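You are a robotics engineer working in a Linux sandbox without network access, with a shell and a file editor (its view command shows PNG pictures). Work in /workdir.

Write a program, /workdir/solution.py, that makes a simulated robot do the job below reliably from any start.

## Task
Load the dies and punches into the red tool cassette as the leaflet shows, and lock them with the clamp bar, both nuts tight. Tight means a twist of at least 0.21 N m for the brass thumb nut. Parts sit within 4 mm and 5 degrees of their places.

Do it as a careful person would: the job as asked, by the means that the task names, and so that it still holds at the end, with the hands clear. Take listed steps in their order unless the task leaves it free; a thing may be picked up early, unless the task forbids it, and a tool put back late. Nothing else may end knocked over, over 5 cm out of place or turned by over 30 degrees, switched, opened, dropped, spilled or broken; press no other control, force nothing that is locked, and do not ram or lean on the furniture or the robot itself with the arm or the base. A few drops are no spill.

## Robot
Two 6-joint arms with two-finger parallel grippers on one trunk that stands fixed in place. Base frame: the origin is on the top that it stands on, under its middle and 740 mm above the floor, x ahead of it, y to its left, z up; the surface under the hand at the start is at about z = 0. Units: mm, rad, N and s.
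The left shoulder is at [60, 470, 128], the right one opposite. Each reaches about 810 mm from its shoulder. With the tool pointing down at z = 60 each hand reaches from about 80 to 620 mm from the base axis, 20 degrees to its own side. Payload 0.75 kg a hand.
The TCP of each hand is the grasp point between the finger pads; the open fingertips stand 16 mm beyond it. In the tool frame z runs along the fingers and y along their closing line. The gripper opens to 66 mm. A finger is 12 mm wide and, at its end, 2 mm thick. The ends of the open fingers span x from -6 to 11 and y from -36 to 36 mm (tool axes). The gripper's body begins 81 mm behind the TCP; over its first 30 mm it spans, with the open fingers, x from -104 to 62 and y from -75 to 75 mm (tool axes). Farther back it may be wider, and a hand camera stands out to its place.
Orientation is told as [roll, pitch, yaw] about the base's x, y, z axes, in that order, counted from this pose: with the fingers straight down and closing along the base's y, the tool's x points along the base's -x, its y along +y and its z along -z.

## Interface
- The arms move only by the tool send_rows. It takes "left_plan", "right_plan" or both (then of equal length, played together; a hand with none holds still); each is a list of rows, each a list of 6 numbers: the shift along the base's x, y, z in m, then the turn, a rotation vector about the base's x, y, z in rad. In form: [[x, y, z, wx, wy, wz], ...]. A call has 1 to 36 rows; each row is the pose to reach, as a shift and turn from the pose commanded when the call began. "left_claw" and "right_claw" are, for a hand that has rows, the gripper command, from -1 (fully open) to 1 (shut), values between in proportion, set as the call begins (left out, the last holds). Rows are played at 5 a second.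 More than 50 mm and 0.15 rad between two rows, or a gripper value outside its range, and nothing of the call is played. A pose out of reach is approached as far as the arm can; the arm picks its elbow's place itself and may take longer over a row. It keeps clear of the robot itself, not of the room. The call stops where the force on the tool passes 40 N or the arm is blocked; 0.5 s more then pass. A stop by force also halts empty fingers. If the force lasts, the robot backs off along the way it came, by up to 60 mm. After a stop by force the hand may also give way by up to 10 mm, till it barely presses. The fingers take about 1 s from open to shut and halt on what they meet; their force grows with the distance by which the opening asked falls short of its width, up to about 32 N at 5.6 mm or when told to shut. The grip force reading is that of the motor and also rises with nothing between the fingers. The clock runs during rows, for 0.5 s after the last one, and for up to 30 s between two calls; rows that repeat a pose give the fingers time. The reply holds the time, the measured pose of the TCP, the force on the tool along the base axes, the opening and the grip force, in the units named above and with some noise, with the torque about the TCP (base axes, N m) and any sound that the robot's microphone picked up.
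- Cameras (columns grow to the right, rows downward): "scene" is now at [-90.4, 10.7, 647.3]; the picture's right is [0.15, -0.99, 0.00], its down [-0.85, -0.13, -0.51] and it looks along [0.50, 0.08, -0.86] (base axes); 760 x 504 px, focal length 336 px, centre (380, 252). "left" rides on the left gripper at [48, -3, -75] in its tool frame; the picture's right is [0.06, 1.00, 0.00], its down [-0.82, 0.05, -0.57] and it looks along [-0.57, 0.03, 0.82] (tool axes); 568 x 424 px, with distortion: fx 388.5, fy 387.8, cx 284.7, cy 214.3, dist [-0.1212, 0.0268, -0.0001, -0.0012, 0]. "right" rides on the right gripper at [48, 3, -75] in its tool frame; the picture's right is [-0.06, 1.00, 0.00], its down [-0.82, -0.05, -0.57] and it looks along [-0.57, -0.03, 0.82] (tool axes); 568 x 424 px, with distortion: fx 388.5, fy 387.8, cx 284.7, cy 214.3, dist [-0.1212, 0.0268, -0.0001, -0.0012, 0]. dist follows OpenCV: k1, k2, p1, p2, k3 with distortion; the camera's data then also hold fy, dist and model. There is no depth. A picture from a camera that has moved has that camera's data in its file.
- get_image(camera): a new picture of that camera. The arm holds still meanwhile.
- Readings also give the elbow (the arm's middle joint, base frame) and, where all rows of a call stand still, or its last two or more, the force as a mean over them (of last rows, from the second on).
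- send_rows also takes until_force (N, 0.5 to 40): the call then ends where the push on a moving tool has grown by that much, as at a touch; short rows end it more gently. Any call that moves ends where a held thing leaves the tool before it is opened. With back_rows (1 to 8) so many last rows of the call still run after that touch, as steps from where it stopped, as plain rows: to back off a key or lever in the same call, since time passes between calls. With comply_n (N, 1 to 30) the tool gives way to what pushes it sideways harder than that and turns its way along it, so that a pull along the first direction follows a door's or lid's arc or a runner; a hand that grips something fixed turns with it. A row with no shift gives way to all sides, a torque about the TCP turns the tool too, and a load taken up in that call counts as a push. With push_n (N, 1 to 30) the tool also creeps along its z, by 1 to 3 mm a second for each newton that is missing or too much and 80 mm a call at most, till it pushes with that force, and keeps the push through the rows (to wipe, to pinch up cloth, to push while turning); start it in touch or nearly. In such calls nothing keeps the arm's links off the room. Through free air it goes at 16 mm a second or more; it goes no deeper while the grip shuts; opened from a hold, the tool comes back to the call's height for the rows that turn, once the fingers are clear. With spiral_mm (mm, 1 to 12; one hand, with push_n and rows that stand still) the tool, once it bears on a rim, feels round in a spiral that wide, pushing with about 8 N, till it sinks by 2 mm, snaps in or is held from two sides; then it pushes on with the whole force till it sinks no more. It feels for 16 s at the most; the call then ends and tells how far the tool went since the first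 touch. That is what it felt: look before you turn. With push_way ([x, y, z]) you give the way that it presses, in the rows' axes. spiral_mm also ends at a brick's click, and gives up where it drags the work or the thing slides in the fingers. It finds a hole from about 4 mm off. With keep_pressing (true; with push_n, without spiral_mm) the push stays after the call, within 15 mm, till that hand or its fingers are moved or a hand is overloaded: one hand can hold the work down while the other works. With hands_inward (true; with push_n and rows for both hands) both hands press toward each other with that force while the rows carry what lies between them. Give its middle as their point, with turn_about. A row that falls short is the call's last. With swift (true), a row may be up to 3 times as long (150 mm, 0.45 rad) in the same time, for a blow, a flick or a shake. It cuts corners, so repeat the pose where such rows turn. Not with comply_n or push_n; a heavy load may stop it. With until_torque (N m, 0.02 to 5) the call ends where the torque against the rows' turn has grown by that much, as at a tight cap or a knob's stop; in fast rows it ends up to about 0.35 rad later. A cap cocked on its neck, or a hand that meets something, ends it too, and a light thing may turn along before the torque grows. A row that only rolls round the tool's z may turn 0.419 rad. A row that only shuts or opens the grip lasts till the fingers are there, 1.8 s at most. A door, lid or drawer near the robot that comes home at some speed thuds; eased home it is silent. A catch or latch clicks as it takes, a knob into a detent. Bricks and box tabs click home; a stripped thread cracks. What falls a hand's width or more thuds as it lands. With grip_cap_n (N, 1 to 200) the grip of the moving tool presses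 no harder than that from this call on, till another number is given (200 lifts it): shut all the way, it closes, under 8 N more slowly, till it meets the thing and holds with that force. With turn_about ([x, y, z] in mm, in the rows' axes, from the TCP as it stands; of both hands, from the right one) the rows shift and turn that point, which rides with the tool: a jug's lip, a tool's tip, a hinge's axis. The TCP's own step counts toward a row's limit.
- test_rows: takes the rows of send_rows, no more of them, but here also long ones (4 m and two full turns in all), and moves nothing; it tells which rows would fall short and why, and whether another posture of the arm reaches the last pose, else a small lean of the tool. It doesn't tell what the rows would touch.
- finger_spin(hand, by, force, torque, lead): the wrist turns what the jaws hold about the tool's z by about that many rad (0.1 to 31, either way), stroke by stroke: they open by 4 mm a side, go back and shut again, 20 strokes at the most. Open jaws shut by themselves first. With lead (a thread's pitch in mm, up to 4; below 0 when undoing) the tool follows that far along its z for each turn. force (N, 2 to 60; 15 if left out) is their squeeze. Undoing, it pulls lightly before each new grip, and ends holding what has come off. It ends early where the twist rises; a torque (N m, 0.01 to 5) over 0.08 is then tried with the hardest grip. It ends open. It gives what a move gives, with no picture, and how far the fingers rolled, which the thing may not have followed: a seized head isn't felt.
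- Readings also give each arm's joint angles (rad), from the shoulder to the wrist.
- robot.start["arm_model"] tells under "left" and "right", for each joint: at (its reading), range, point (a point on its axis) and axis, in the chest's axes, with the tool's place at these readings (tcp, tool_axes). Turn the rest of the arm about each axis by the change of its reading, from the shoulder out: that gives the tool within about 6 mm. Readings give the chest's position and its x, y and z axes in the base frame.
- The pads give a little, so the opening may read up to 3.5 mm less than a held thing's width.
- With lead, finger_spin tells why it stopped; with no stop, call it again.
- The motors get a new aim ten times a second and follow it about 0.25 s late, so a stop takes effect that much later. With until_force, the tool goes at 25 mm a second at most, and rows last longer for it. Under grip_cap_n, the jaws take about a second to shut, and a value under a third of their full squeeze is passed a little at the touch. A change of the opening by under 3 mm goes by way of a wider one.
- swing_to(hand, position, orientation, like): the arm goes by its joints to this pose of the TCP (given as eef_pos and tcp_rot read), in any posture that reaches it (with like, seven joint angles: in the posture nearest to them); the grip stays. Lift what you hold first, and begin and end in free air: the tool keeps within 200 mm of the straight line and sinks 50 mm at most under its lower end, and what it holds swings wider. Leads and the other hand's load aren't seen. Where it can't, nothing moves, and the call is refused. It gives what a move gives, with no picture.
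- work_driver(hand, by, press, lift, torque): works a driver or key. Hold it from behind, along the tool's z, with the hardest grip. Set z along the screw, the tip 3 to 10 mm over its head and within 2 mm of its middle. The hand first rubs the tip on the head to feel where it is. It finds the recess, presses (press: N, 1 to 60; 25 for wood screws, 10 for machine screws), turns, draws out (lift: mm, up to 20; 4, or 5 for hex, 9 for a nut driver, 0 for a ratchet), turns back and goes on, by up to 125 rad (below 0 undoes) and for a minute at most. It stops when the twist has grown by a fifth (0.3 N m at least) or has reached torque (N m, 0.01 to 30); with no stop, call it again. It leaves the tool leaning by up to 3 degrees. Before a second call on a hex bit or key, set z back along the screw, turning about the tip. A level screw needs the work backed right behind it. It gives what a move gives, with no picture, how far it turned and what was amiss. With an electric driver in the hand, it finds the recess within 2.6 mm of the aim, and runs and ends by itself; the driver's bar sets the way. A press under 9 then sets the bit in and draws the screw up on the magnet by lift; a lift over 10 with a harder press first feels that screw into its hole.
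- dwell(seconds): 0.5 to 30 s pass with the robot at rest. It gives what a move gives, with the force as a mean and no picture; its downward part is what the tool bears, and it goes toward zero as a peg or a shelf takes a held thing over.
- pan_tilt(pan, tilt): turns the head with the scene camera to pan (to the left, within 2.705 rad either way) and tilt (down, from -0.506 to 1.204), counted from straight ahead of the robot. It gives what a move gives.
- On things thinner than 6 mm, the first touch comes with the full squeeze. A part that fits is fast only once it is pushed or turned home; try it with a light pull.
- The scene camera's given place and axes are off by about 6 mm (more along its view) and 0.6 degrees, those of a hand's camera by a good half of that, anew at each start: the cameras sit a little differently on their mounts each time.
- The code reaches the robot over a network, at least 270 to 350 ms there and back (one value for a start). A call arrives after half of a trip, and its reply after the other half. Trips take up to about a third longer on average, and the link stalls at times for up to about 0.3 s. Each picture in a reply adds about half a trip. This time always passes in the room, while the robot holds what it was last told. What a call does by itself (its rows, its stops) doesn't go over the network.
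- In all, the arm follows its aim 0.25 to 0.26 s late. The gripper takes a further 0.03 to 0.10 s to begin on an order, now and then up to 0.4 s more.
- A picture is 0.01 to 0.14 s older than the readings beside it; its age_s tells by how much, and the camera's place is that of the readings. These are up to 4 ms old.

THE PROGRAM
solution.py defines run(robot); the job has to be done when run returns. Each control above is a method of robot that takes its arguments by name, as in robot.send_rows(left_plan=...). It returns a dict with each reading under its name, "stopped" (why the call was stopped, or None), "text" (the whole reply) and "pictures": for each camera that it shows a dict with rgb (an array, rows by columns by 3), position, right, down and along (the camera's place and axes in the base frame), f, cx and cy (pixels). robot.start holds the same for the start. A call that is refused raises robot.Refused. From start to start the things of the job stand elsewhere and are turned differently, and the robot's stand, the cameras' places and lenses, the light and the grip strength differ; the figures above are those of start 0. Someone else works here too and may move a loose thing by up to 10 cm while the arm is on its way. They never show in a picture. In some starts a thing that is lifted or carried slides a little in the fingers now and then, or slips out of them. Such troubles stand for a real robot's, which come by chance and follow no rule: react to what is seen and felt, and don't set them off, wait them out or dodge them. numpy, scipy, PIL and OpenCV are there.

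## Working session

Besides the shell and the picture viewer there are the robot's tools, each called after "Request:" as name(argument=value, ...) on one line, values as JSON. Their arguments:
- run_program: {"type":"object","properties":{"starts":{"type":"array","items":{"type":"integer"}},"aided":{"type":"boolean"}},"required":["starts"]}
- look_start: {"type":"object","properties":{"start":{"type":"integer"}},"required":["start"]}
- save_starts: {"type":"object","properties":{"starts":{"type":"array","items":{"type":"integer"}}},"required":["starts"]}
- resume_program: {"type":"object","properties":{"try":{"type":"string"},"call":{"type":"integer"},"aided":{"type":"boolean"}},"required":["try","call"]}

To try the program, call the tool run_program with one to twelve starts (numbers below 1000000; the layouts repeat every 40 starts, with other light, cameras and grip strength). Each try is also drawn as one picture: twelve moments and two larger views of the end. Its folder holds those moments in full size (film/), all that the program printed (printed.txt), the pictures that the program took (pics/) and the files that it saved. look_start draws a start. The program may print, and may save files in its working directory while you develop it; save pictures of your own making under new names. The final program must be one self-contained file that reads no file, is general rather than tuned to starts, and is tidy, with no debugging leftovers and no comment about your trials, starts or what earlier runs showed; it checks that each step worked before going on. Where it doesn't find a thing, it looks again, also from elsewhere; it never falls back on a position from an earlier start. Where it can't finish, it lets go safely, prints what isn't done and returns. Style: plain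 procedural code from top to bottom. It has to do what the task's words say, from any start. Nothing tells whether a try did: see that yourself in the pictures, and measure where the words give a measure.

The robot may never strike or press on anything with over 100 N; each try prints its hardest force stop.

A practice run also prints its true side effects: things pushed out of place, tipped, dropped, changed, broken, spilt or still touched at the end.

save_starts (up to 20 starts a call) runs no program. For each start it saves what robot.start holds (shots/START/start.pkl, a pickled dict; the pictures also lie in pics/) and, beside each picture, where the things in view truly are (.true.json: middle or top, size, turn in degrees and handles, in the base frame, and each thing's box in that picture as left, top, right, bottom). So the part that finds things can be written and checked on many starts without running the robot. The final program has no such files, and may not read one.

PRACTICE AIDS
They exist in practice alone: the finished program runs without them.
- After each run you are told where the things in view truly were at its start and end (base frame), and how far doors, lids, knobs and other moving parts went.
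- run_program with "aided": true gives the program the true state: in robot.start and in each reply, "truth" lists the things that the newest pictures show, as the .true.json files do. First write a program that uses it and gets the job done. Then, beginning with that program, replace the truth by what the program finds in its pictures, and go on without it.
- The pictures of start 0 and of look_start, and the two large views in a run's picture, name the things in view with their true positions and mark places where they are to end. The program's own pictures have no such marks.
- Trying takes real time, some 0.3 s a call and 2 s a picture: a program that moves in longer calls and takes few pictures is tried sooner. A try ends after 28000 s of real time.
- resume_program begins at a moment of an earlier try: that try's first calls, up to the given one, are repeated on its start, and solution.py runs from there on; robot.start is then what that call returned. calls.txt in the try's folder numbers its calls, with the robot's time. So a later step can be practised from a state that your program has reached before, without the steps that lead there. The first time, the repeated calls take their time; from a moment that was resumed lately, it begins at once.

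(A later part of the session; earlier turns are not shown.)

```bash
cd /workdir; ls; ls src; wc -l src/*; cat build.sh; cat src/s1.py
```

```text
__pycache__
arm0.py
arm1.py
arm2.py
ba0.py
ba1.py
ba_1.pkl
ba_T.pkl
build.sh
crop.py
dev2.py
devlib.py
dv.py
fr0.py
fr1.py
fr2.pkl
fr2.py
fr3.py
fr4.py
geo.py
grip0.py
grip1.py
kin0.py
main.py
mont.py
old
pics
rec.py
runs
shots
show_truth.py
show_truth2.py
solution.py
src
start0
surv0.py
t1.py
t2.py
t3.py
t4.py
vis0.py
__pycache__
s1.py
s2.py
s3.py
s4.py
s5.py
s6.py
s9.py
      0 src/__pycache__
    239 src/s1.py
    199 src/s2.py
    302 src/s3.py
    137 src/s4.py
    231 src/s5.py
     35 src/s6.py
     21 src/s9.py
   1164 total
#!/bin/bash
cd /workdir; cat src/s[0-9].py > main.py
"""Loads the dies and punches into the red cassette as the leaflet shows and locks them with the clamp bar.

Poses are 4 x 4 matrices in the base frame (mm, rad).  The program fits edge models of the things to its
pictures, calibrates each arm and hand camera on the fixtures, plans every grasp against what it has seen,
and looks at the result of each step before it goes on.
"""
import cv2
import numpy as np
from numpy.lib.stride_tricks import sliding_window_view
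from scipy.spatial import ConvexHull
from scipy.spatial.transform import Rotation

X, Y, Z = 0, 1, 2


class Setback(Exception):
    """A step did not go as planned."""


# ---------------------------------------------------------------------------------------------- frames

def shift(x=0.0, y=0.0, z=0.0):
    T = np.zeros(np.broadcast(x, y, z).shape + (4, 4)) + np.eye(4)
    T[..., X, 3], T[..., Y, 3], T[..., Z, 3] = x, y, z
    return T


def turn(axis, angle):
    i, j = (axis + 1) % 3, (axis + 2) % 3
    T = np.zeros(np.shape(angle) + (4, 4)) + np.eye(4)
    T[..., i, i] = T[..., j, j] = np.cos(angle)
    T[..., j, i] = np.sin(angle)
    T[..., i, j] = -T[..., j, i]
    return T


def frame(R, p):
    T = np.eye(4)
    T[:3, :3], T[:3, 3] = R, p
    return T


def twist(x):
    """The pose given by a shift and a rotation vector."""
    return frame(cv2.Rodrigues(np.array(x[3:], float))[0], x[:3])


def change(A, B):
    """Shift and rotation vector, along the outer axes, that lead from pose A to pose B."""
    return np.r_[B[:3, 3] - A[:3, 3], Rotation.from_matrix(B[:3, :3] @ A[:3, :3].T).as_rotvec()]


def changed(A, x):
    return frame(twist(x)[:3, :3] @ A[:3, :3], A[:3, 3] + x[:3])


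def inv(T):
    return np.linalg.inv(T)


def put(T, points):
    return points @ np.swapaxes(T[..., :3, :3], -1, -2) + (T[..., None, :3, 3] if T.ndim > 2 else T[:3, 3])


def norm(v):
    return np.sqrt((np.asarray(v) ** 2).sum(-1))


def pointing(yaw, pitch):
    """Tool turn with the fingers down, or leaning by `pitch` toward the heading `yaw`."""
    return turn(Z, yaw) @ turn(Y, np.pi - pitch)


# ------------------------------------------------------------------------------------------------ arms

LOWEST = np.array([-2.9, -1.6, 0.5, -2.9, 0.3, -2.98])
HIGHEST = np.array([2.9, 1.17, 2.8, 2.9, 2.12, 2.98])
UPPER_ARM, UPPER_ARM_BEND = np.hypot(59.55, 300), np.arctan2(59.55, 300)
JOINT_AXES = [Z, Y, Y, Z, Y, Z]
WIDE = 66.0


def new_arm(robot, name, side):
    """The state of one arm; `offsets`, `base` and `mount` are what the calibration corrects."""
    mount = turn(Z, -0.0602 * side) @ shift(48.3, 0, -74.4) @ turn(Y, -0.613) @ turn(Z, -np.pi / 2)
    arm = dict(robot=robot, name=name, side=side, offsets=np.zeros(6), base=shift(60, 470 * side, 128),
               mount=mount, way=np.zeros(6), extra=np.zeros(6), held=None)
    take_readings(arm, robot.start)
    arm['sent'] = arm['read']
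    return arm


def joint_frames(base, q):
    a = np.moveaxis(q, -1, 0)
    waist = base @ turn(Z, a[0])
    shoulder = waist @ turn(Y, a[1])
    elbow = shoulder @ shift(59.55, 0, 300) @ turn(Y, a[2])
    roll = elbow @ shift(z=300) @ turn(Z, a[3])
    wrist = roll @ turn(Y, a[4])
    return waist, shoulder, elbow, roll, wrist, wrist @ turn(Z, a[5]) @ shift(z=200)


def tool_at(arm, q):
    return joint_frames(arm['base'], q)[-1]


def joints_for(base, T):
    """Joint angles (elbow up) for tool poses; NaN where the arm is too short."""
    T = inv(base) @ T
    x, y, z = np.moveaxis(T[..., :3, 3] - 200 * T[..., :3, Z], -1, 0)
    with np.errstate(invalid='ignore'):
        bend = np.arccos((x * x + y * y + z * z - UPPER_ARM ** 2 - 300 ** 2) / (600 * UPPER_ARM))
    waist, elbow = np.arctan2(y, x), bend + UPPER_ARM_BEND
    shoulder = (np.arctan2(np.hypot(x, y), z) - UPPER_ARM_BEND
                - np.arctan2(300 * np.sin(bend), UPPER_ARM + 300 * np.cos(bend)))
    W = turn(Y, -shoulder - elbow) @ turn(Z, -waist) @ T
    return np.stack([waist, shoulder, elbow, np.arctan2(W[..., 1, 2], W[..., 0, 2]),
                     np.arccos(np.clip(W[..., 2, 2], -1, 1)), np.arctan2(W[..., 2, 1], -W[..., 2, 0])], -1)


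def joint_margin(arm, q):
    """The angle left to the nearest limit, or to the hand folding back on the forearm."""
    read = q - arm['offsets']
    folding = np.maximum(1.8 - q[..., 4], 2.2 - np.abs(q[..., 5]))
    return np.nan_to_num(np.minimum(np.minimum(read - LOWEST, HIGHEST - read).min(-1), folding), nan=-1)


def take_readings(arm, reply):
    name = arm['name']
    T = frame(Rotation.from_euler('xyz', reply[name + '_tcp_rot']).as_matrix(), reply[name + '_eef_pos'])
    arm['read'] = joints_for(shift(60, 470 * arm['side'], 128), T @ pointing(0, 0))
    arm['opening'] = reply[name + '_opening']


def posture(arm):
    return arm['read'] + arm['offsets']


def tool(arm):
    return tool_at(arm, posture(arm))


def lag(arm, q, way):
    """How far each joint's command has to lead it, for gravity and for friction in the direction `way`."""
    frames = joint_frames(arm['base'], q)

    def moment(mass, place, joints):
        return mass / 1000 * np.array([np.cross(place - F[:3, 3], [0, 0, -1]) @ F[:3, axis] * (j < joints)
                                       for j, (F, axis) in enumerate(zip(frames, JOINT_AXES))])

    own = (moment(0.8, put(frames[1], np.array([42., 0, 210])), 2)
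           + moment(0.9, put(frames[2], np.array([0., 0, 150])), 3)
           + moment(0.9, put(frames[5], np.array([-10., 0, -125])), 5))
    load = moment(arm['held']['mass'], put(frames[5], np.array([0., 0, 20])), 5) if arm['held'] else 0 * own
    gravity = [0, 4.6, 6.3, 0, 0, 0] + own * [0, 23, 0, 138, 76, 0] + load * [0, 70, 60, 900, 260, 0]
    friction = [4.2, 8.0, 6.5, 3.2, 4.0, 2.8] + np.abs(own + load) * [0, 11.5, 0, 0, 0, 0]
    return (friction * way - gravity) / 1000


def send(arm, commands, **options):
    """Plays joint commands as rows; a stop or a row that falls short is a setback."""
    name, steps = arm['name'], []
    for before, after in zip([arm['sent'], *commands], commands):
        way = change(tool_at(arm, before), tool_at(arm, after))
        largest_turn = 0.13 if np.abs(after - before)[:5].max() > 1e-7 else 0.35
        count = int(max(norm(way[:3]) / 44, norm(way[3:]) / largest_turn, np.abs(after - before).max() / 0.35)) + 1
        steps += list(np.linspace(before, after, count + 1)[1:])
    for part in np.array_split(np.array(steps), (len(steps) + 35) // 36):
        start = joint_frames(np.eye(4), arm['sent'])[-1]
        rows = [(change(start, T) / [1000, 1000, 1000, 1, 1, 1]).tolist() for T in joint_frames(np.eye(4), part)[-1]]
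        reply = arm['robot'].send_rows(**{name + '_plan': rows}, **options)
        take_readings(arm, reply)
        arm['sent'] = arm['read'] if reply['stopped'] else part[-1]
        if reply['stopped']:
            raise Setback(reply['stopped'])
        if 'out of reach' in reply['text']:
            swing(arm, posture(arm))
            raise Setback('the %s arm fell short' % name)
    return reply


def follow(arm, path, learn=True):
    """Moves through joint angles.  In free air (`learn`) the error left over corrects the next commands."""
    commands, before = [], posture(arm)
    for q in path:
        arm['way'] = np.clip(arm['way'] + (q - before) / 0.0008, -1, 1)
        commands.append(q - arm['offsets'] + lag(arm, q, arm['way']) + arm['extra'])
        before = q
    reply = send(arm, np.array(commands + commands[-1:]))
    if learn:
        arm['extra'] = np.clip(arm['extra'] + np.clip(path[-1] - posture(arm), -0.02, 0.02), -0.05, 0.05)
    return reply


def line(arm, start, goal, step):
    """Joint angles along the straight way between two tool poses, `step` mm apart at the most."""
    way = change(start, goal)
    count = int(max(norm(way[:3]) / step, norm(way[3:]) / 0.07)) + 1
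    return joints_for(arm['base'], np.array([changed(start, way * (i + 1) / count) for i in range(count)]))


def glide(arm, goal, step=10, learn=True):
    path = line(arm, tool(arm), goal, step)
    if joint_margin(arm, path).min() < -0.06 or np.abs(np.diff(np.r_[[posture(arm)], path], axis=0)).max() > 0.4:
        raise Setback('the %s arm cannot follow a straight way' % arm['name'])
    follow(arm, path, learn)


def miss(arm, goal, depth=16):
    """How far the point `depth` mm along the fingers lies from where it would be at the goal."""
    return (tool(arm) - goal)[:3] @ [0, 0, depth, 1]


def settle(arm, goal, within=0.7, depth=16, tries=4):
    for _ in range(tries):
        if norm(miss(arm, goal, depth) * [1, 1, 0.5]) < within:
            return
        glide(arm, goal)


def grip(arm, opening, force=200):
    """Sets the opening; at 0 the fingers shut on what lies between them."""
    options = {arm['name'] + '_claw': float(np.clip(1 - opening / 33, -1, 1)), 'grip_cap_n': force}
    send(arm, arm['sent'][None], **options)


def swing(arm, q):
    """Goes to a posture with the robot's own planner, after which the commanded pose is known for sure."""
    read = q - arm['offsets']
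    T = joint_frames(shift(60, 470 * arm['side'], 128), read)[-1]
    rot = Rotation.from_matrix((T @ inv(pointing(0, 0)))[:3, :3]).as_euler('xyz')
    like = np.insert(read * np.where(np.array(JOINT_AXES) == Z, -arm['side'], 1), 2, 0)
    reply = arm['robot'].swing_to(hand=arm['name'], position=T[:3, 3].tolist(), orientation=rot.tolist(),
                                  like=like.tolist())
    take_readings(arm, reply)
    arm['sent'] = arm['read'] if reply['stopped'] else read
    arm['extra'] = np.zeros(6)

wc: src/__pycache__: Is a directory
```

```bash
cd /workdir; cat src/s2.py; cat src/s3.py
```

```text
# ---------------------------------------------------------------------------------------------- shapes

CASSETTE_TOP, RACK_TOP, SEAT, SLOT_X, SLOT_END, STUD_Y, STUD_TOP = 23.6, 19.3, 9.7, 31.9, 70.8, 118.0, 51.6
BAR_SEAT, NUT_ON_STUD, NUT_SEAT = 31.5, 47.6, 40.1
COLOURS = ['red', 'orange', 'yellow', 'green', 'blue', 'white']
OUTLINE = 8
SHAPES = {}


def box(x0, x1, y0, y1, z0, z1):
    return np.array([(x, y, z) for z in (z0, z1) for x, y in ((x0, y0), (x1, y0), (x1, y1), (x0, y1))], float)


def rim(x, y, z, radius, corners=24):
    a = np.arange(corners) * 2 * np.pi / corners
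    return np.c_[x + radius * np.cos(a), y + radius * np.sin(a), np.full(corners, z)]


def cylinder(x, y, z0, z1, radius):
    return np.r_[rim(x, y, z0, radius, 12), rim(x, y, z1, radius, 12)]


def loop(points):
    return [(a, b, np.zeros(3)) for a, b in zip(points, np.roll(points, -1, 0))]


def prism_edges(corners):
    low, high = np.split(np.array(corners, float), 2)
    return loop(low) + loop(high) + [(a, b, np.zeros(3)) for a, b in zip(low, high)]


def round_edges(x, y, z0, z1, radius):
    """The upper rim of a cylinder, and lines on its side that count only where they are its outline."""
    return loop(rim(x, y, z1, radius)) + [(a, a + [0, 0, z1 - z0], n)
                                          for a, n in zip(rim(x, y, z0, radius), rim(0, 0, 0, 1))]


def hull_shape(solids):
    """A shape made of convex solids, each given by its corners."""
    planes = [np.unique(ConvexHull(s).equations.round(4), axis=0) for s in solids]
    corners = np.concatenate(solids)
    centre = (corners.min(0) + corners.max(0)) / 2
    return dict(planes=np.array([np.resize(p, (max(map(len, planes)), 4)) for p in planes], np.float32),
                solids=solids, corners=corners, centre=centre, radius=norm(corners - centre).max(),
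                half=corners.max(0) - centre)


def skin_points(solids, spacing):
    """Points all over the surfaces of convex solids, corners first, about `spacing` apart."""
    steps = np.linspace(0, 1, 25)
    shares = np.array([(a, b, 1 - a - b) for a in steps for b in steps if a + b < 1.001])
    points = np.concatenate(solids + [(shares @ solid[ConvexHull(solid).simplices]).reshape(-1, 3) for solid in solids])
    chosen, gaps, corners = [], np.full(len(points), np.inf), sum(map(len, solids))
    while gaps.max() > spacing or gaps[:corners].max() > spacing / 3:
        chosen.append(gaps[:corners].argmax() if gaps[:corners].max() > spacing / 3 else gaps.argmax())
        gaps = np.minimum(gaps, norm(points - points[chosen[-1]]))
    return points[chosen]


def make_shape(solids, edges, colour=None, band=None, spacing=2.5):
    """Adds sample points on the edges and faces; the colour covers all faces, or the sides within the band."""
    shape, random = hull_shape(solids), np.random.default_rng(0)
    samples = []
    for a, b, normal in edges:
        count = max(int(round(norm(b - a) / spacing)), 1)
        samples += [np.r_[a + (b - a) * (i + 0.5) / count, (b - a) / count, normal, -1] for i in range(count)]
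    for solid in solids:
        hull = ConvexHull(solid)
        a, b, c = solid[hull.simplices].transpose(1, 0, 2)
        area = norm(np.cross(b - a, c - a)) / 2
        count = int(area.sum() / (3 * spacing ** 2))
        for i in np.searchsorted(np.cumsum(area) / area.sum(), (np.arange(count) + 0.5) / count):
            p, normal = random.dirichlet([1, 1, 1]) @ [a[i], b[i], c[i]], hull.equations[i, :3]
            painted = colour and (band is None or band[0] + 1 < p[Z] < band[1] - 1 and abs(normal[Y]) > 0.9)
            if distance_to(shape, p[None] + 0.1 * normal)[0] > 0:
                samples.append(np.r_[p, 0, 0, 0, normal, OUTLINE + 1 + COLOURS.index(colour) if painted else OUTLINE])
    samples = np.array(samples)
    shape.update(points=samples[:, :3], along=samples[:, 3:6], normals=samples[:, 6:9],
                 clue=samples[:, 9].astype(int), spacing=spacing, colour=colour)
    return shape


def distance_to(shape, points):
    planes = shape['planes']
    return (planes[..., :3] @ points.T.astype(np.float32) + planes[..., 3:]).max(1).min(0)


def hidden_by(shape, points, eye, skin=0.25):
    """Which points the shape covers as seen from the eye, all in the shape's frame."""
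    planes = shape['planes']
    near = planes[..., :3] @ points.T.astype(np.float32) + planes[..., 3:] + skin
    far = (planes[..., :3] @ eye.astype(np.float32) + planes[..., 3])[..., None] + skin
    with np.errstate(divide='ignore', invalid='ignore'):
        crossing = near / (near - far)
    enters = np.where(near > 0, np.where(far > 0, 9, crossing), 0).max(1)
    leaves = np.where((near <= 0) & (far > 0), crossing, 1).min(1)
    return (enters < leaves).any(0)


def tool_shape(family, length, colour, ear=0.0):
    """A die or punch: x along its length, y across its profile, z up from the bottom of its tang."""
    half = length / 2 - 0.25

    def both_sides(profile):
        return profile + [(-y, z) for y, z in profile[::-1] if y > 0]

    def prism(profile):
        return np.array([(x, y, z) for x in (-half, half) for y, z in profile])

    tang, flange = [(5.05, 0), (6.45, 1.4), (6.45, 13.9)], [(17.85, 13.9), (17.85, 21.8)]
    solids = [prism(both_sides(tang)), prism(both_sides(flange)), box(-half, half, -5, 5, 5, 50)]
    if family == 'die':
        body = [(13, 21.8), (13, 57), (11.2, 58.8), (6, 58.8), (0, 51.9)]
        solids += [prism(body + [(0, 21.8)]) * [1, side, 1] for side in (1, -1)]
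    else:
        body = [(13, 21.8), (13, 43.1), (6.9, 53.7), (6.9, 73.65), (0.9, 80.5)]
        solids += [prism(both_sides(body[:3])), prism(both_sides(body[2:]))]
    back, front = np.split(prism(both_sides(tang + flange + body)), 2)
    front[front[:, Z] > 70, X] += ear
    edges = loop(back) + [(a, b, np.zeros(3)) for a, b in zip(back, front)]
    if ear:
        slope = np.array([(half, 6.9, 57.9), (half + ear, 6.9, 71.4)])
        front = np.r_[front[:8], slope, front[8:12], slope[::-1] * [1, -1, 1], front[12:]]
        solids.append(np.r_[front[8:16], front[8:16] * [0, 1, 1]])
    edges += loop(front) + [(np.array([-half, y, z]), np.array([half, y, z]), np.zeros(3))
                            for y in (-13, 13) for z in (34.8, 43)[:2 if family == 'die' else 1]]
    shape = make_shape(solids, edges, colour, (34.8, 43))
    shape.update(family=family, length=2 * half, ear=ear, mass=length * (0.011 if family == 'die' else 0.0125),
                 weight_at=np.array([0, 0, 31.0 if family == 'die' else 36.0]))
    lying = turn(X, np.radians(98 if family == 'die' else 102))
    shape['rests'] = [np.eye(4), lying, turn(Y, -np.pi / 2)] + ([inv(lying), turn(Y, 1.34)] if ear else [])
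    return shape


def build_shapes():
    for length, colour in ((40, 'green'), (20, 'red'), (50, 'blue'), (30, 'yellow')):
        SHAPES[colour + ' die'] = tool_shape('die', length, colour)
    for length, colour in ((35, 'orange'), (25, 'blue')):
        SHAPES[colour + ' punch'] = tool_shape('punch', length, colour)
    SHAPES['ear punch'] = tool_shape('punch', 40, None, ear=11.75)

    solids = [box(-135, 135, -17.55, 17.55, 0, 7.5), box(-44.2, 44.2, -7.65, 7.65, 79.3, 92)]
    edges = prism_edges(solids[0]) + prism_edges(solids[1])
    for side in (-1, 1):
        solids.append(cylinder(34 * side, 0, 7.5, 79.3, 4.9))
        edges += loop(rim(STUD_Y * side, 0, 7.5, 4.7, 12)) + round_edges(34 * side, 0, 7.5, 79.3, 4.9)[24:]
    SHAPES['clamp bar'] = dict(make_shape(solids, edges, 'yellow', spacing=4), family='bar', mass=0.35,
                               weight_at=np.array([0, 0, 20.0]), rests=[np.eye(4), turn(X, np.radians(96))])

    edges = (round_edges(0, 0, 5.75, 16.7, 14.85) + round_edges(0, 0, 0, 5.75, 8.9) + loop(rim(0, 0, 5.75, 14.85))
             + loop(rim(0, 0, 0, 8.9)) + loop(rim(0, 0, 16.7, 5.05, 12)))
    solids = [cylinder(0, 0, 5.75, 16.7, 14.85), cylinder(0, 0, 0, 5.75, 8.9)]
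    SHAPES['nut'] = dict(make_shape(solids, edges, 'yellow'), family='nut', mass=0.06,
                         weight_at=np.array([0, 0, 10.0]), rests=[np.eye(4), turn(X, np.pi)])

    top = CASSETTE_TOP
    solids = [box(-61.7, 61.7, -141.75, 141.75, 0, top)]
    edges = prism_edges(solids[0]) + loop(box(-59.15, -54, -119.8, 119.8, top, top)[:4])
    for side in (-1, 1):
        y = STUD_Y * side
        solids += [cylinder(0, y, top, BAR_SEAT, 11.9), cylinder(0, y, top, STUD_TOP, 4)]
        edges += loop(box(SLOT_X * side - 6.9, SLOT_X * side + 6.9, -SLOT_END, SLOT_END, top, top)[:4])
        edges += round_edges(0, y, top, BAR_SEAT, 11.9) + round_edges(0, y, BAR_SEAT, STUD_TOP, 4)
    SHAPES['cassette'] = make_shape(solids, edges, 'red', spacing=5)

    solids = [box(-71.85, 71.85, -87.85, 87.85, 0, RACK_TOP)]
    edges = prism_edges(solids[0])
    for x, y in ((-45, -45), (-45, 45), (45, -45), (45, 45)):
        edges += loop(box(x - 7.6, x + 7.6, y - 28, y + 28, RACK_TOP, RACK_TOP)[:4])
    SHAPES['rack'] = make_shape(solids, edges, 'white', spacing=5)

    for side in (-1, 1):
        cover = np.array([(-4, -1, 17.5), (9, -1, 17.5), (-4, 3, 17.5), (9.5, 3, 17.5), (-33, 5, -58), (-33, 28, -58),
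                          (19, 17, -15), (19, 2, -15), (31, 26, -38), (31, 4, -38), (31, 6, -58), (31, 28, -58)])
        SHAPES['finger cover', side] = hull_shape([cover * [1, side, 1]])
    tip = np.r_[box(-2.5, 7.8, 0, 2, 16.2, 16.2)[:4], box(-14, 14.2, 3, 15, -15, -15)[:4], box(-20, 17, 4.5, 20, -28, -28)[:4]]
    SHAPES['finger skin'] = np.r_[skin_points([tip], 4.5), skin_points([box(-28, 32, 5, 25, -72, -28)], 10)]
    SHAPES['hand'] = hull_shape([box(-22, 22, -75, 75, -100, -72), box(22, 62, -12, 12, -100, -70),
                                 box(-120, -22, -37, 37, -145, -94), box(-45, 45, -45, 45, -230, -81)])
    SHAPES['hand skin'] = skin_points(SHAPES['hand']['solids'], 20)
    SHAPES['upper arm'] = hull_shape([box(-28, 28, -55, 55, -30, 60), box(-22, 22, -35, 35, 0, 325),
                                      box(0, 85, -55, 55, 270, 330)])
    SHAPES['forearm'] = hull_shape([box(-35, 35, -50, 50, -30, 330)])
    SHAPES['unknown'] = hull_shape([cylinder(0, 0, 0, 100, 45)])
    SHAPES['unseen'] = hull_shape([box(-300, 900, -800, 800, 0, 100)])
    SHAPES['pole'] = hull_shape([np.r_[rim(0, 0, 0, 56, 12), rim(0, 0, 55, 48, 12)], cylinder(0, 0, 0, 105, 38),
                                 np.r_[rim(0, 0, 80, 23, 12), rim(-130, 0, 600, 23, 12)]])
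    SHAPES['arm base'] = hull_shape([cylinder(0, 0, 0, 22, 114), cylinder(0, 0, 0, 95, 74), cylinder(0, 0, 0, 155, 60),
                                     box(-195, 0, -55, 55, 0, 70)])


def new_thing(kind, T):
    return dict(kind=kind, shape=SHAPES[kind], T=T)


def centre_of(thing):
    return put(thing['T'], thing['shape']['centre'])


# ---------------------------------------------------------------------------------------------- vision

HUES = np.radians([206, 188, 159, 69, 0])
ON_TABLE = np.array([12, 12, 0.4, 0.004, 0.004, 0.3])
ANY_WAY = np.array([12, 12, 8, 0.25, 0.25, 0.3])


def new_view(picture, T=None):
    """A picture without lens distortion, its edge strengths and its colours."""
    image, f, c = picture['rgb'].astype(np.float32), picture['f'], np.array([picture['cx'], picture['cy']])
    valid = np.ones(image.shape[:2], np.float32)
    if 'dist' in picture:
        K = np.array([[f, 0, c[0]], [0, picture['fy'], c[1]], [0, 0, 1]])
        c = np.array([310.0, 230.0])
        maps = cv2.initUndistortRectifyMap(K, np.array(picture['dist']), np.diag([-1.0, -1, 1]),
                                           np.array([[f, 0, c[0]], [0, f, c[1]], [0, 0, 1]]), (620, 460), cv2.CV_32F)
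        image = cv2.remap(image, *maps, cv2.INTER_CUBIC, borderMode=cv2.BORDER_REPLICATE).clip(0, 255)
        valid = cv2.remap(valid, *maps, cv2.INTER_NEAREST)
    if T is None:
        u, _, v = np.linalg.svd(np.c_[picture['right'], picture['down'], picture['along']])
        T = frame(u @ v, picture['position'])
    valid = cv2.erode(valid, np.ones((7, 7)), borderValue=0) > 0
    return dict(image=image.round().astype(np.uint8), valid=valid, f=f, c=c, T=T, covers=[])


def developed(view):
    """Adds what is worked out from the pixels; only the views in use carry it."""
    if 'edges' in view:
        return view
    smooth = cv2.GaussianBlur(view['image'].astype(np.float32), (0, 0), 0.7)
    gx, gy = (cv2.Scharr(np.sqrt(smooth + 8), cv2.CV_32F, *order) / 32 for order in ((1, 0), (0, 1)))
    edges = cv2.merge([(gx * gx).sum(2), (gx * gy).sum(2), (gy * gy).sum(2)])
    noise = np.percentile((edges[..., 0] + edges[..., 2])[view['valid']][::7], 40)
    r, g, b = cv2.split(np.log(smooth + 4))
    blueness, greenness, light = b - r, g - (r + b) / 2, (r + g + b) / 3
    table = view['valid'] & (np.abs(blueness - 0.43) < 0.26) & (np.abs(greenness) < 0.09) & (light > 3.2)
    blue, green, bright = ((np.median(layer[table]) for layer in (blueness, greenness, light))
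                           if table.mean() > 0.04 else (0.43, 0, 4.1))
    blueness, greenness = blueness - blue, greenness - green
    shade = cv2.morphologyEx(light, cv2.MORPH_CLOSE, np.ones((2 * int(30 * view['f'] / view['T'][Z, 3]) + 1,) * 2))
    other = np.maximum.reduce([(-blueness - 0.1) / 0.12, (blueness - 0.15) / 0.17, (np.abs(greenness) - 0.05) / 0.1,
                               (np.minimum(shade, bright) - light - 0.4) / 0.45]).clip(0, 1)
    hue, strength = np.arctan2(1.15 * greenness, blueness + 0.43), np.hypot(1.15 * greenness, blueness + 0.43)
    colours = [np.exp((np.cos(hue - h) - 1) / 0.08) * ((strength - least) / 0.25).clip(0, 1)
               for h, least in zip(HUES, (0.35, 0.45, 0.35, 0.15, 0.6))]
    colours.append(((light - bright - 0.3) / 0.3).clip(0, 1) * (strength < 0.3))
    view.update(edges=edges / (5 * noise + 0.0015), areas=(255 * np.array([other] + colours)).astype(np.uint8))
    return view


def project(view, points, T=None):
    Q = put(inv(view['T'] if T is None else T), points)
    return Q[..., :2] / np.maximum(Q[..., 2:], 1) * view['f'] + view['c']


def pixels(image, uv):
    """Row and column of the pixels nearest to uv, kept inside the picture."""
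    return (np.clip(np.rint(uv[..., 1]), 0, image.shape[0] - 1).astype(int),
            np.clip(np.rint(uv[..., 0]), 0, image.shape[1] - 1).astype(int))


def on_level(view, uv, z):
    ray = np.r_[(uv - view['c']) / view['f'], 1] @ view['T'][:3, :3].T
    return view['T'][:3, 3] + ray * (z - view['T'][Z, 3]) / ray[Z]


def silhouette(view, things, margin=0):
    """The pixels that things cover; what lies behind the camera is cut off."""
    mask = np.zeros(view['valid'].shape, np.uint8)
    for thing in things:
        for solid in thing['shape']['solids']:
            Q = put(inv(view['T']) @ thing['T'], solid)
            front, back = Q[Q[:, Z] > 3], Q[Q[:, Z] <= 3]
            if len(front):
                share = (front[:, None, Z:] - 3) / (front[:, None, Z:] - back[:, Z:])
                Q = np.r_[front, (front[:, None] + share * (back - front[:, None])).reshape(-1, 3)]
                uv = (Q[:, :2] / Q[:, 2:] * view['f'] + view['c']).clip(-30000, 30000)
                cv2.fillConvexPoly(mask, cv2.convexHull(np.rint(uv).astype(np.int32)), 1)
    return cv2.dilate(mask, np.ones((2 * margin + 1,) * 2)) > 0


def facing(shape, toward):
    """Weights of the sample points for unit directions toward the eye, before any is hidden."""
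    slant = (shape['normals'] * toward).sum(-1)
    length = norm(np.cross(shape['along'], toward))
    outline = np.abs(slant) * norm(shape['along']) <= 0.131 * length
    return np.where(shape['clue'] < 0, outline * length / shape['spacing'], slant.clip(0))


def in_sight(view, shape, M, others):
    """Weights of a shape's sample points at the pose M in the camera; those that are not seen get none."""
    eye = inv(M)[:3, 3]
    toward = eye - shape['points']
    Q = put(M, shape['points'])
    uv = Q[:, :2] / np.maximum(Q[:, 2:], 1) * view['f'] + view['c']
    fineness = np.minimum(shape['spacing'] * view['f'] / np.maximum(Q[:, Z], 1) / 3, 1)
    weights = facing(shape, toward / norm(toward)[:, None]) * view['valid'][pixels(view['valid'], uv)] * (Q[:, Z] > 20)
    weights *= np.where(shape['clue'] < 0, fineness, fineness ** 2)
    middle = put(M, shape['centre'])
    for other, N in [(shape, M)] + [(o['shape'], inv(view['T']) @ o['T']) for o in others + view['covers']]:
        place = put(N, other['centre'])
        nearest = middle * np.clip(place @ middle / (middle @ middle), 0, 1)
        if norm(place - nearest) < shape['radius'] + other['radius']:
            seen = np.flatnonzero(weights)
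            weights[seen[hidden_by(other, put(inv(N), Q[seen]), inv(N)[:3, 3])]] = 0
    return weights


def match_edges(view, shape, M, chosen, width):
    """For edge points: the offset (px) to the picture's edges, how well they are borne out, and the slope of
    the offset against a shift and turn of the shape about its origin, in camera axes."""
    Q, along = put(M, shape['points'][chosen]), shape['along'][chosen] @ M[:3, :3].T
    ray = Q[:, :2] / Q[:, 2:]
    tangent = along[:, :2] - ray * along[:, 2:]
    normal = np.c_[-tangent[:, 1], tangent[:, 0]] / (norm(tangent)[:, None] + 1e-9)
    step = 0.75
    offsets = np.arange(-int(2.6 * width / step) - 2, int(2.6 * width / step) + 3) * step
    uv = ((ray * view['f'] + view['c'])[:, None] + offsets[:, None] * normal[:, None]).astype(np.float32)
    tensor = cv2.remap(developed(view)['edges'], uv, None, cv2.INTER_CUBIC)
    across = (tensor @ np.c_[normal[:, 0] ** 2, 2 * normal.prod(1), normal[:, 1] ** 2][..., None])[..., 0].clip(0)
    total = (tensor[..., 0] + tensor[..., 2]).clip(0)[:, 1:-1]
    a, b, c = np.sqrt(across[:, :-2]), np.sqrt(across[:, 1:-1]), np.sqrt(across[:, 2:])
    place = offsets[1:-1] + step * (0.5 * (a - c) / np.minimum(a - 2 * b + c, -1e-6)).clip(-0.5, 0.5)
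    votes = ((b > a) & (b >= c)) * (b * b / (b * b + 1 + 5 * (total - b * b).clip(0))) * np.exp(-0.5 * (place / width) ** 2)
    support = votes.sum(1)
    slope = np.c_[normal, -(normal * ray).sum(1)] * view['f'] / Q[:, 2:]
    return ((votes * place).sum(1) / (support + 1e-9), support.clip(0, 1),
            np.c_[slope, np.cross(Q - M[:3, 3], slope)])


def adjust(links, poses_at, spread, widths, x=None, drift=None, slack=0.35):
    """Fits parameters x to the pictures.  Each link is (view, shape, things that may hide it); poses_at(x) gives
    the pose of each link's shape in its camera, from which it may drift by about `slack` mm on its own."""
    x = np.zeros(len(spread)) if x is None else x.copy()
    drift = np.zeros((len(links), 6)) if drift is None else drift.copy()
    stiffness = np.diag((slack * np.array([1, 1, 1.5, 0.006, 0.006, 0.006])) ** -2.0)
    for count, width in enumerate(widths):
        poses = poses_at(x)
        if count % 4 == 0:
            moved = np.array([poses_at(x + step) for step in np.eye(len(x)) * 1e-5])
            spin = moved[..., :3, :3] @ np.swapaxes(poses[:, :3, :3], 1, 2)
            slopes = np.concatenate([(moved - poses)[..., :3, 3], spin[..., [2, 0, 1], [1, 2, 0]]], -1) / 1e-5
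            weights = [in_sight(view, shape, changed(M, d), others) * (shape['clue'] < 0)
                       for (view, shape, others), M, d in zip(links, poses, drift)]
        A, g, kept = np.diag(spread ** -2.0), -x / spread ** 2, []
        for i, (view, shape, _) in enumerate(links):
            chosen, H, b, J = np.flatnonzero(weights[i] > 0.1), np.zeros((6, 6)), np.zeros(6), slopes[:, i].T
            if len(chosen):
                offset, support, slope = match_edges(view, shape, changed(poses[i], drift[i]), chosen, width)
                weighted = slope.T * weights[i][chosen] * support / (support + 0.15) / (2 * width ** 2)
                H = weighted @ slope
                b = weighted @ offset * 1.3 + H @ drift[i]
            K = inv(H + stiffness)
            A += J.T @ (H - H @ K @ H) @ J
            g += J.T @ (b - H @ K @ b)
            kept.append((K, H @ J, b))
        step = np.linalg.solve(A, g)
        x += step
        drift = np.array([K @ (b - HJ @ step) for K, HJ, b in kept])
    return x, [changed(M, d) for M, d in zip(poses_at(x), drift)], inv(A)


def agreement(view, shape, M, others):
    """Weight seen and weight borne out, for the edges, the area and the colour of a shape."""
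    weights, clue = in_sight(view, shape, M, others), shape['clue']
    borne = np.zeros(len(weights))
    chosen = np.flatnonzero((weights > 0) & (clue < 0))
    if len(chosen):
        size = 0.3 * view['f'] / norm(put(M, shape['centre']))
        borne[chosen] = match_edges(view, shape, M, chosen, np.hypot(0.7, size))[1]
    chosen = np.flatnonzero((weights > 0) & (clue >= 0))
    where = pixels(view['valid'], project(view, shape['points'][chosen], inv(M)))
    borne[chosen] = developed(view)['areas'][(clue[chosen] - OUTLINE, *where)] / 255
    return np.array([(weights[part].sum(), weights[part] @ borne[part])
                     for part in (clue < 0, clue == OUTLINE, clue > OUTLINE)])


def fit(thing, views, others, spread, widths=(4, 3, 2, 1.5, 1, 0.8, 0.8)):
    """The thing moved to where it suits the views best, with its score and the share of its edges borne out."""
    shape, cameras = thing['shape'], inv(np.array([view['T'] for view in views]))
    middle = thing['T'] @ shift(*shape['centre'])

    def pose_at(x):
        return changed(middle, x) @ shift(*-shape['centre'])

    x, poses, doubt = adjust([(view, shape, others) for view in views], lambda x: cameras @ pose_at(x), spread, widths)
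    seen, borne = sum(agreement(view, shape, M, others) for view, M in zip(views, poses)).T
    score = (borne - seen * [0.3, 0.45, 0.3]) @ [1, 0.8, 3 if shape.get('family') in ('die', 'punch') else 0.8]
    return dict(thing, T=pose_at(x), score=score, seen=seen[0], shares=borne / (seen + 1e-6), doubt=doubt)


def clue_maps(view, known, reach):
    """Evidence at half size for edges of eight directions within `reach` px, for area and for each colour.
    Where known things are seen, only colours and what cannot be their own edges count."""
    edges, taken = developed(view)['edges'], silhouette(view, known, 2)
    usable = view['valid'] & ~silhouette(view, view['covers'], 2)
    size = 2 * int(reach / 2) + 1
    maps = []
    for a in np.arange(8) * np.pi / 8:
        across = edges @ np.float32([np.cos(a) ** 2, np.sin(2 * a), np.sin(a) ** 2])
        strength = across / (across + 1 + 5 * (edges[..., 0] + edges[..., 2] - across))
        maps.append(cv2.GaussianBlur(cv2.dilate(strength, np.ones((size, size))), (0, 0), reach / 2) - 0.45)
    areas = view['areas'] / np.float32(255)
    maps += [(areas[0] - 0.45) * 0.8 * ~taken] + [(colour - 0.25) * 2 * ~taken for colour in areas[1:]]
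    return np.array([(m * usable)[::2, ::2] for m in maps], np.float32)


def clue_of(shape, chosen, M):
    """For sample points at the pose M in the camera, the clue map that speaks for each."""
    Q, along = put(M, shape['points'][chosen]), shape['along'][chosen] @ M[:3, :3].T
    tangent = along[:, :2] - Q[:, :2] / Q[:, 2:] * along[:, 2:]
    direction = np.rint(np.arctan2(tangent[:, 0], -tangent[:, 1]) * 8 / np.pi).astype(int) % 8
    return np.where(shape['clue'][chosen] < 0, direction, shape['clue'][chosen])


def sphere_points(count):
    z, a = 1 - (2 * np.arange(count) + 1) / count, np.arange(count) * np.pi * (3 - 5 ** 0.5)
    return np.c_[np.sqrt(1 - z * z) * np.cos(a), np.sqrt(1 - z * z) * np.sin(a), z]


DIRECTIONS = sphere_points(400)


def seen_along(shape, direction):
    """Every other sample point that is seen from about this direction, and its weight."""
    index = int(np.argmax(DIRECTIONS @ direction))
    table = shape.setdefault('table', {})
    if index not in table:
        weights = facing(shape, DIRECTIONS[index])
        weights[1::2] = 0
        chosen = np.flatnonzero(weights > 0.25)
        chosen = chosen[~hidden_by(shape, shape['points'][chosen], shape['centre'] + 400 * DIRECTIONS[index])]
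        table[index] = chosen, weights[chosen].astype(np.float32)
    return table[index]


def attitudes(shape, any_way):
    """Turns in which a shape may rest on a flat top, or else turns of all sorts."""
    tilts = shape['rests']
    if any_way:
        ups = sphere_points(150)
        ups = ups[ups[:, X] >= 0] if not shape.get('ear') else ups
        tilts = [turn(Y, -np.arccos(z)) @ turn(Z, -np.arctan2(y, x)) for x, y, z in ups]
    step = 6 if shape['family'] == 'bar' else 15 if any_way else 10
    found = []
    for tilt in tilts:
        level = abs(tilt[Z, Z]) > 0.999 and not shape.get('ear')
        span = (step if shape['family'] == 'nut' else 180) if level else 360
        found += list(turn(Z, np.radians(np.arange(0, span, step))) @ tilt)
    return found


def search(kinds, spot, views, known, floors, any_way=False):
    """The best-fitting things of these kinds within about 30 mm of a spot, best first."""
    radius = max(SHAPES[kind]['radius'] for kind in kinds)
    cell = 3.0 if radius < 100 else 5.0
    play, half = 11, 12 + int(radius / cell) + 1
    levels = np.arange(int((max(floors) + min(2 * radius, 160)) / cell) + 2)
    z, x, y = np.meshgrid(levels, *[np.arange(-half, half + 1)] * 2, indexing='ij')
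    grid = np.stack([x, y, z], -1) * cell + [*spot[:2], 0]
    volumes = []
    for view in views:
        scale = view['f'] / norm(view['T'][:3, 3] - spot)
        maps = clue_maps(view, known, max(0.7 * cell * scale, 1.5)) * min(scale, 1)
        volume = maps[(slice(None), *pixels(maps[0], project(view, grid) / 2))]
        volumes.append(sliding_window_view(volume, (2 * play + 1,) * 2, (2, 3)))
    guesses = []
    for kind in kinds:
        shape = SHAPES[kind]
        for R, floor in ((R, floor) for R in attitudes(shape, any_way) for floor in floors):
            T = shift(*spot[:2] - put(R, shape['centre'])[:2], floor - put(R, shape['corners'])[:, Z].min()) @ R
            score = 0
            for view, volume in zip(views, volumes):
                M = inv(view['T']) @ T
                chosen, weights = seen_along(shape, inv(M)[:3, 3] - shape['centre'])
                x, y, z = np.rint((put(T, shape['points'][chosen]) - [*spot[:2], 0]) / cell).astype(int).T
                windows = volume[clue_of(shape, chosen, M), z.clip(0, levels[-1]), x + half - play, y + half - play]
                score = score + weights @ windows.reshape(len(chosen), -1)
            best = np.array(divmod(int(score.argmax()), 2 * play + 1)) - play
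            guesses.append((score.max(), new_thing(kind, shift(*best * cell) @ T)))
    picked, most = [], 12 if any_way else 4
    for _, guess in sorted(guesses, key=lambda g: -g[0]):
        same = [p for p in picked if p['kind'] == guess['kind']]
        if ((not same or len(picked) < 3 * most and len(same) < most) and all(apart(guess, p) > 9 for p in same)
                and part_clearance(guess['shape'], guess['T'][None], known, False)[0] > -6):
            picked.append(guess)
    spread = ANY_WAY if any_way else ON_TABLE
    return sorted((fit(guess, views, known, spread) for guess in picked), key=lambda thing: -thing['score'])


def twins(shape):
    """The turns that leave a shape looking the same."""
    count = 1 if shape.get('ear') else 24 if shape['family'] == 'nut' else 2
    return turn(Z, np.arange(count) * 2 * np.pi / count)


def apart(a, b):
    """How far the corners of a thing lie, at the most, from those of the same thing at another pose."""
    corners = a['shape']['corners']
    return norm(put(a['T'] @ twins(a['shape']), corners) - put(b['T'], corners)).max(1).min()
```

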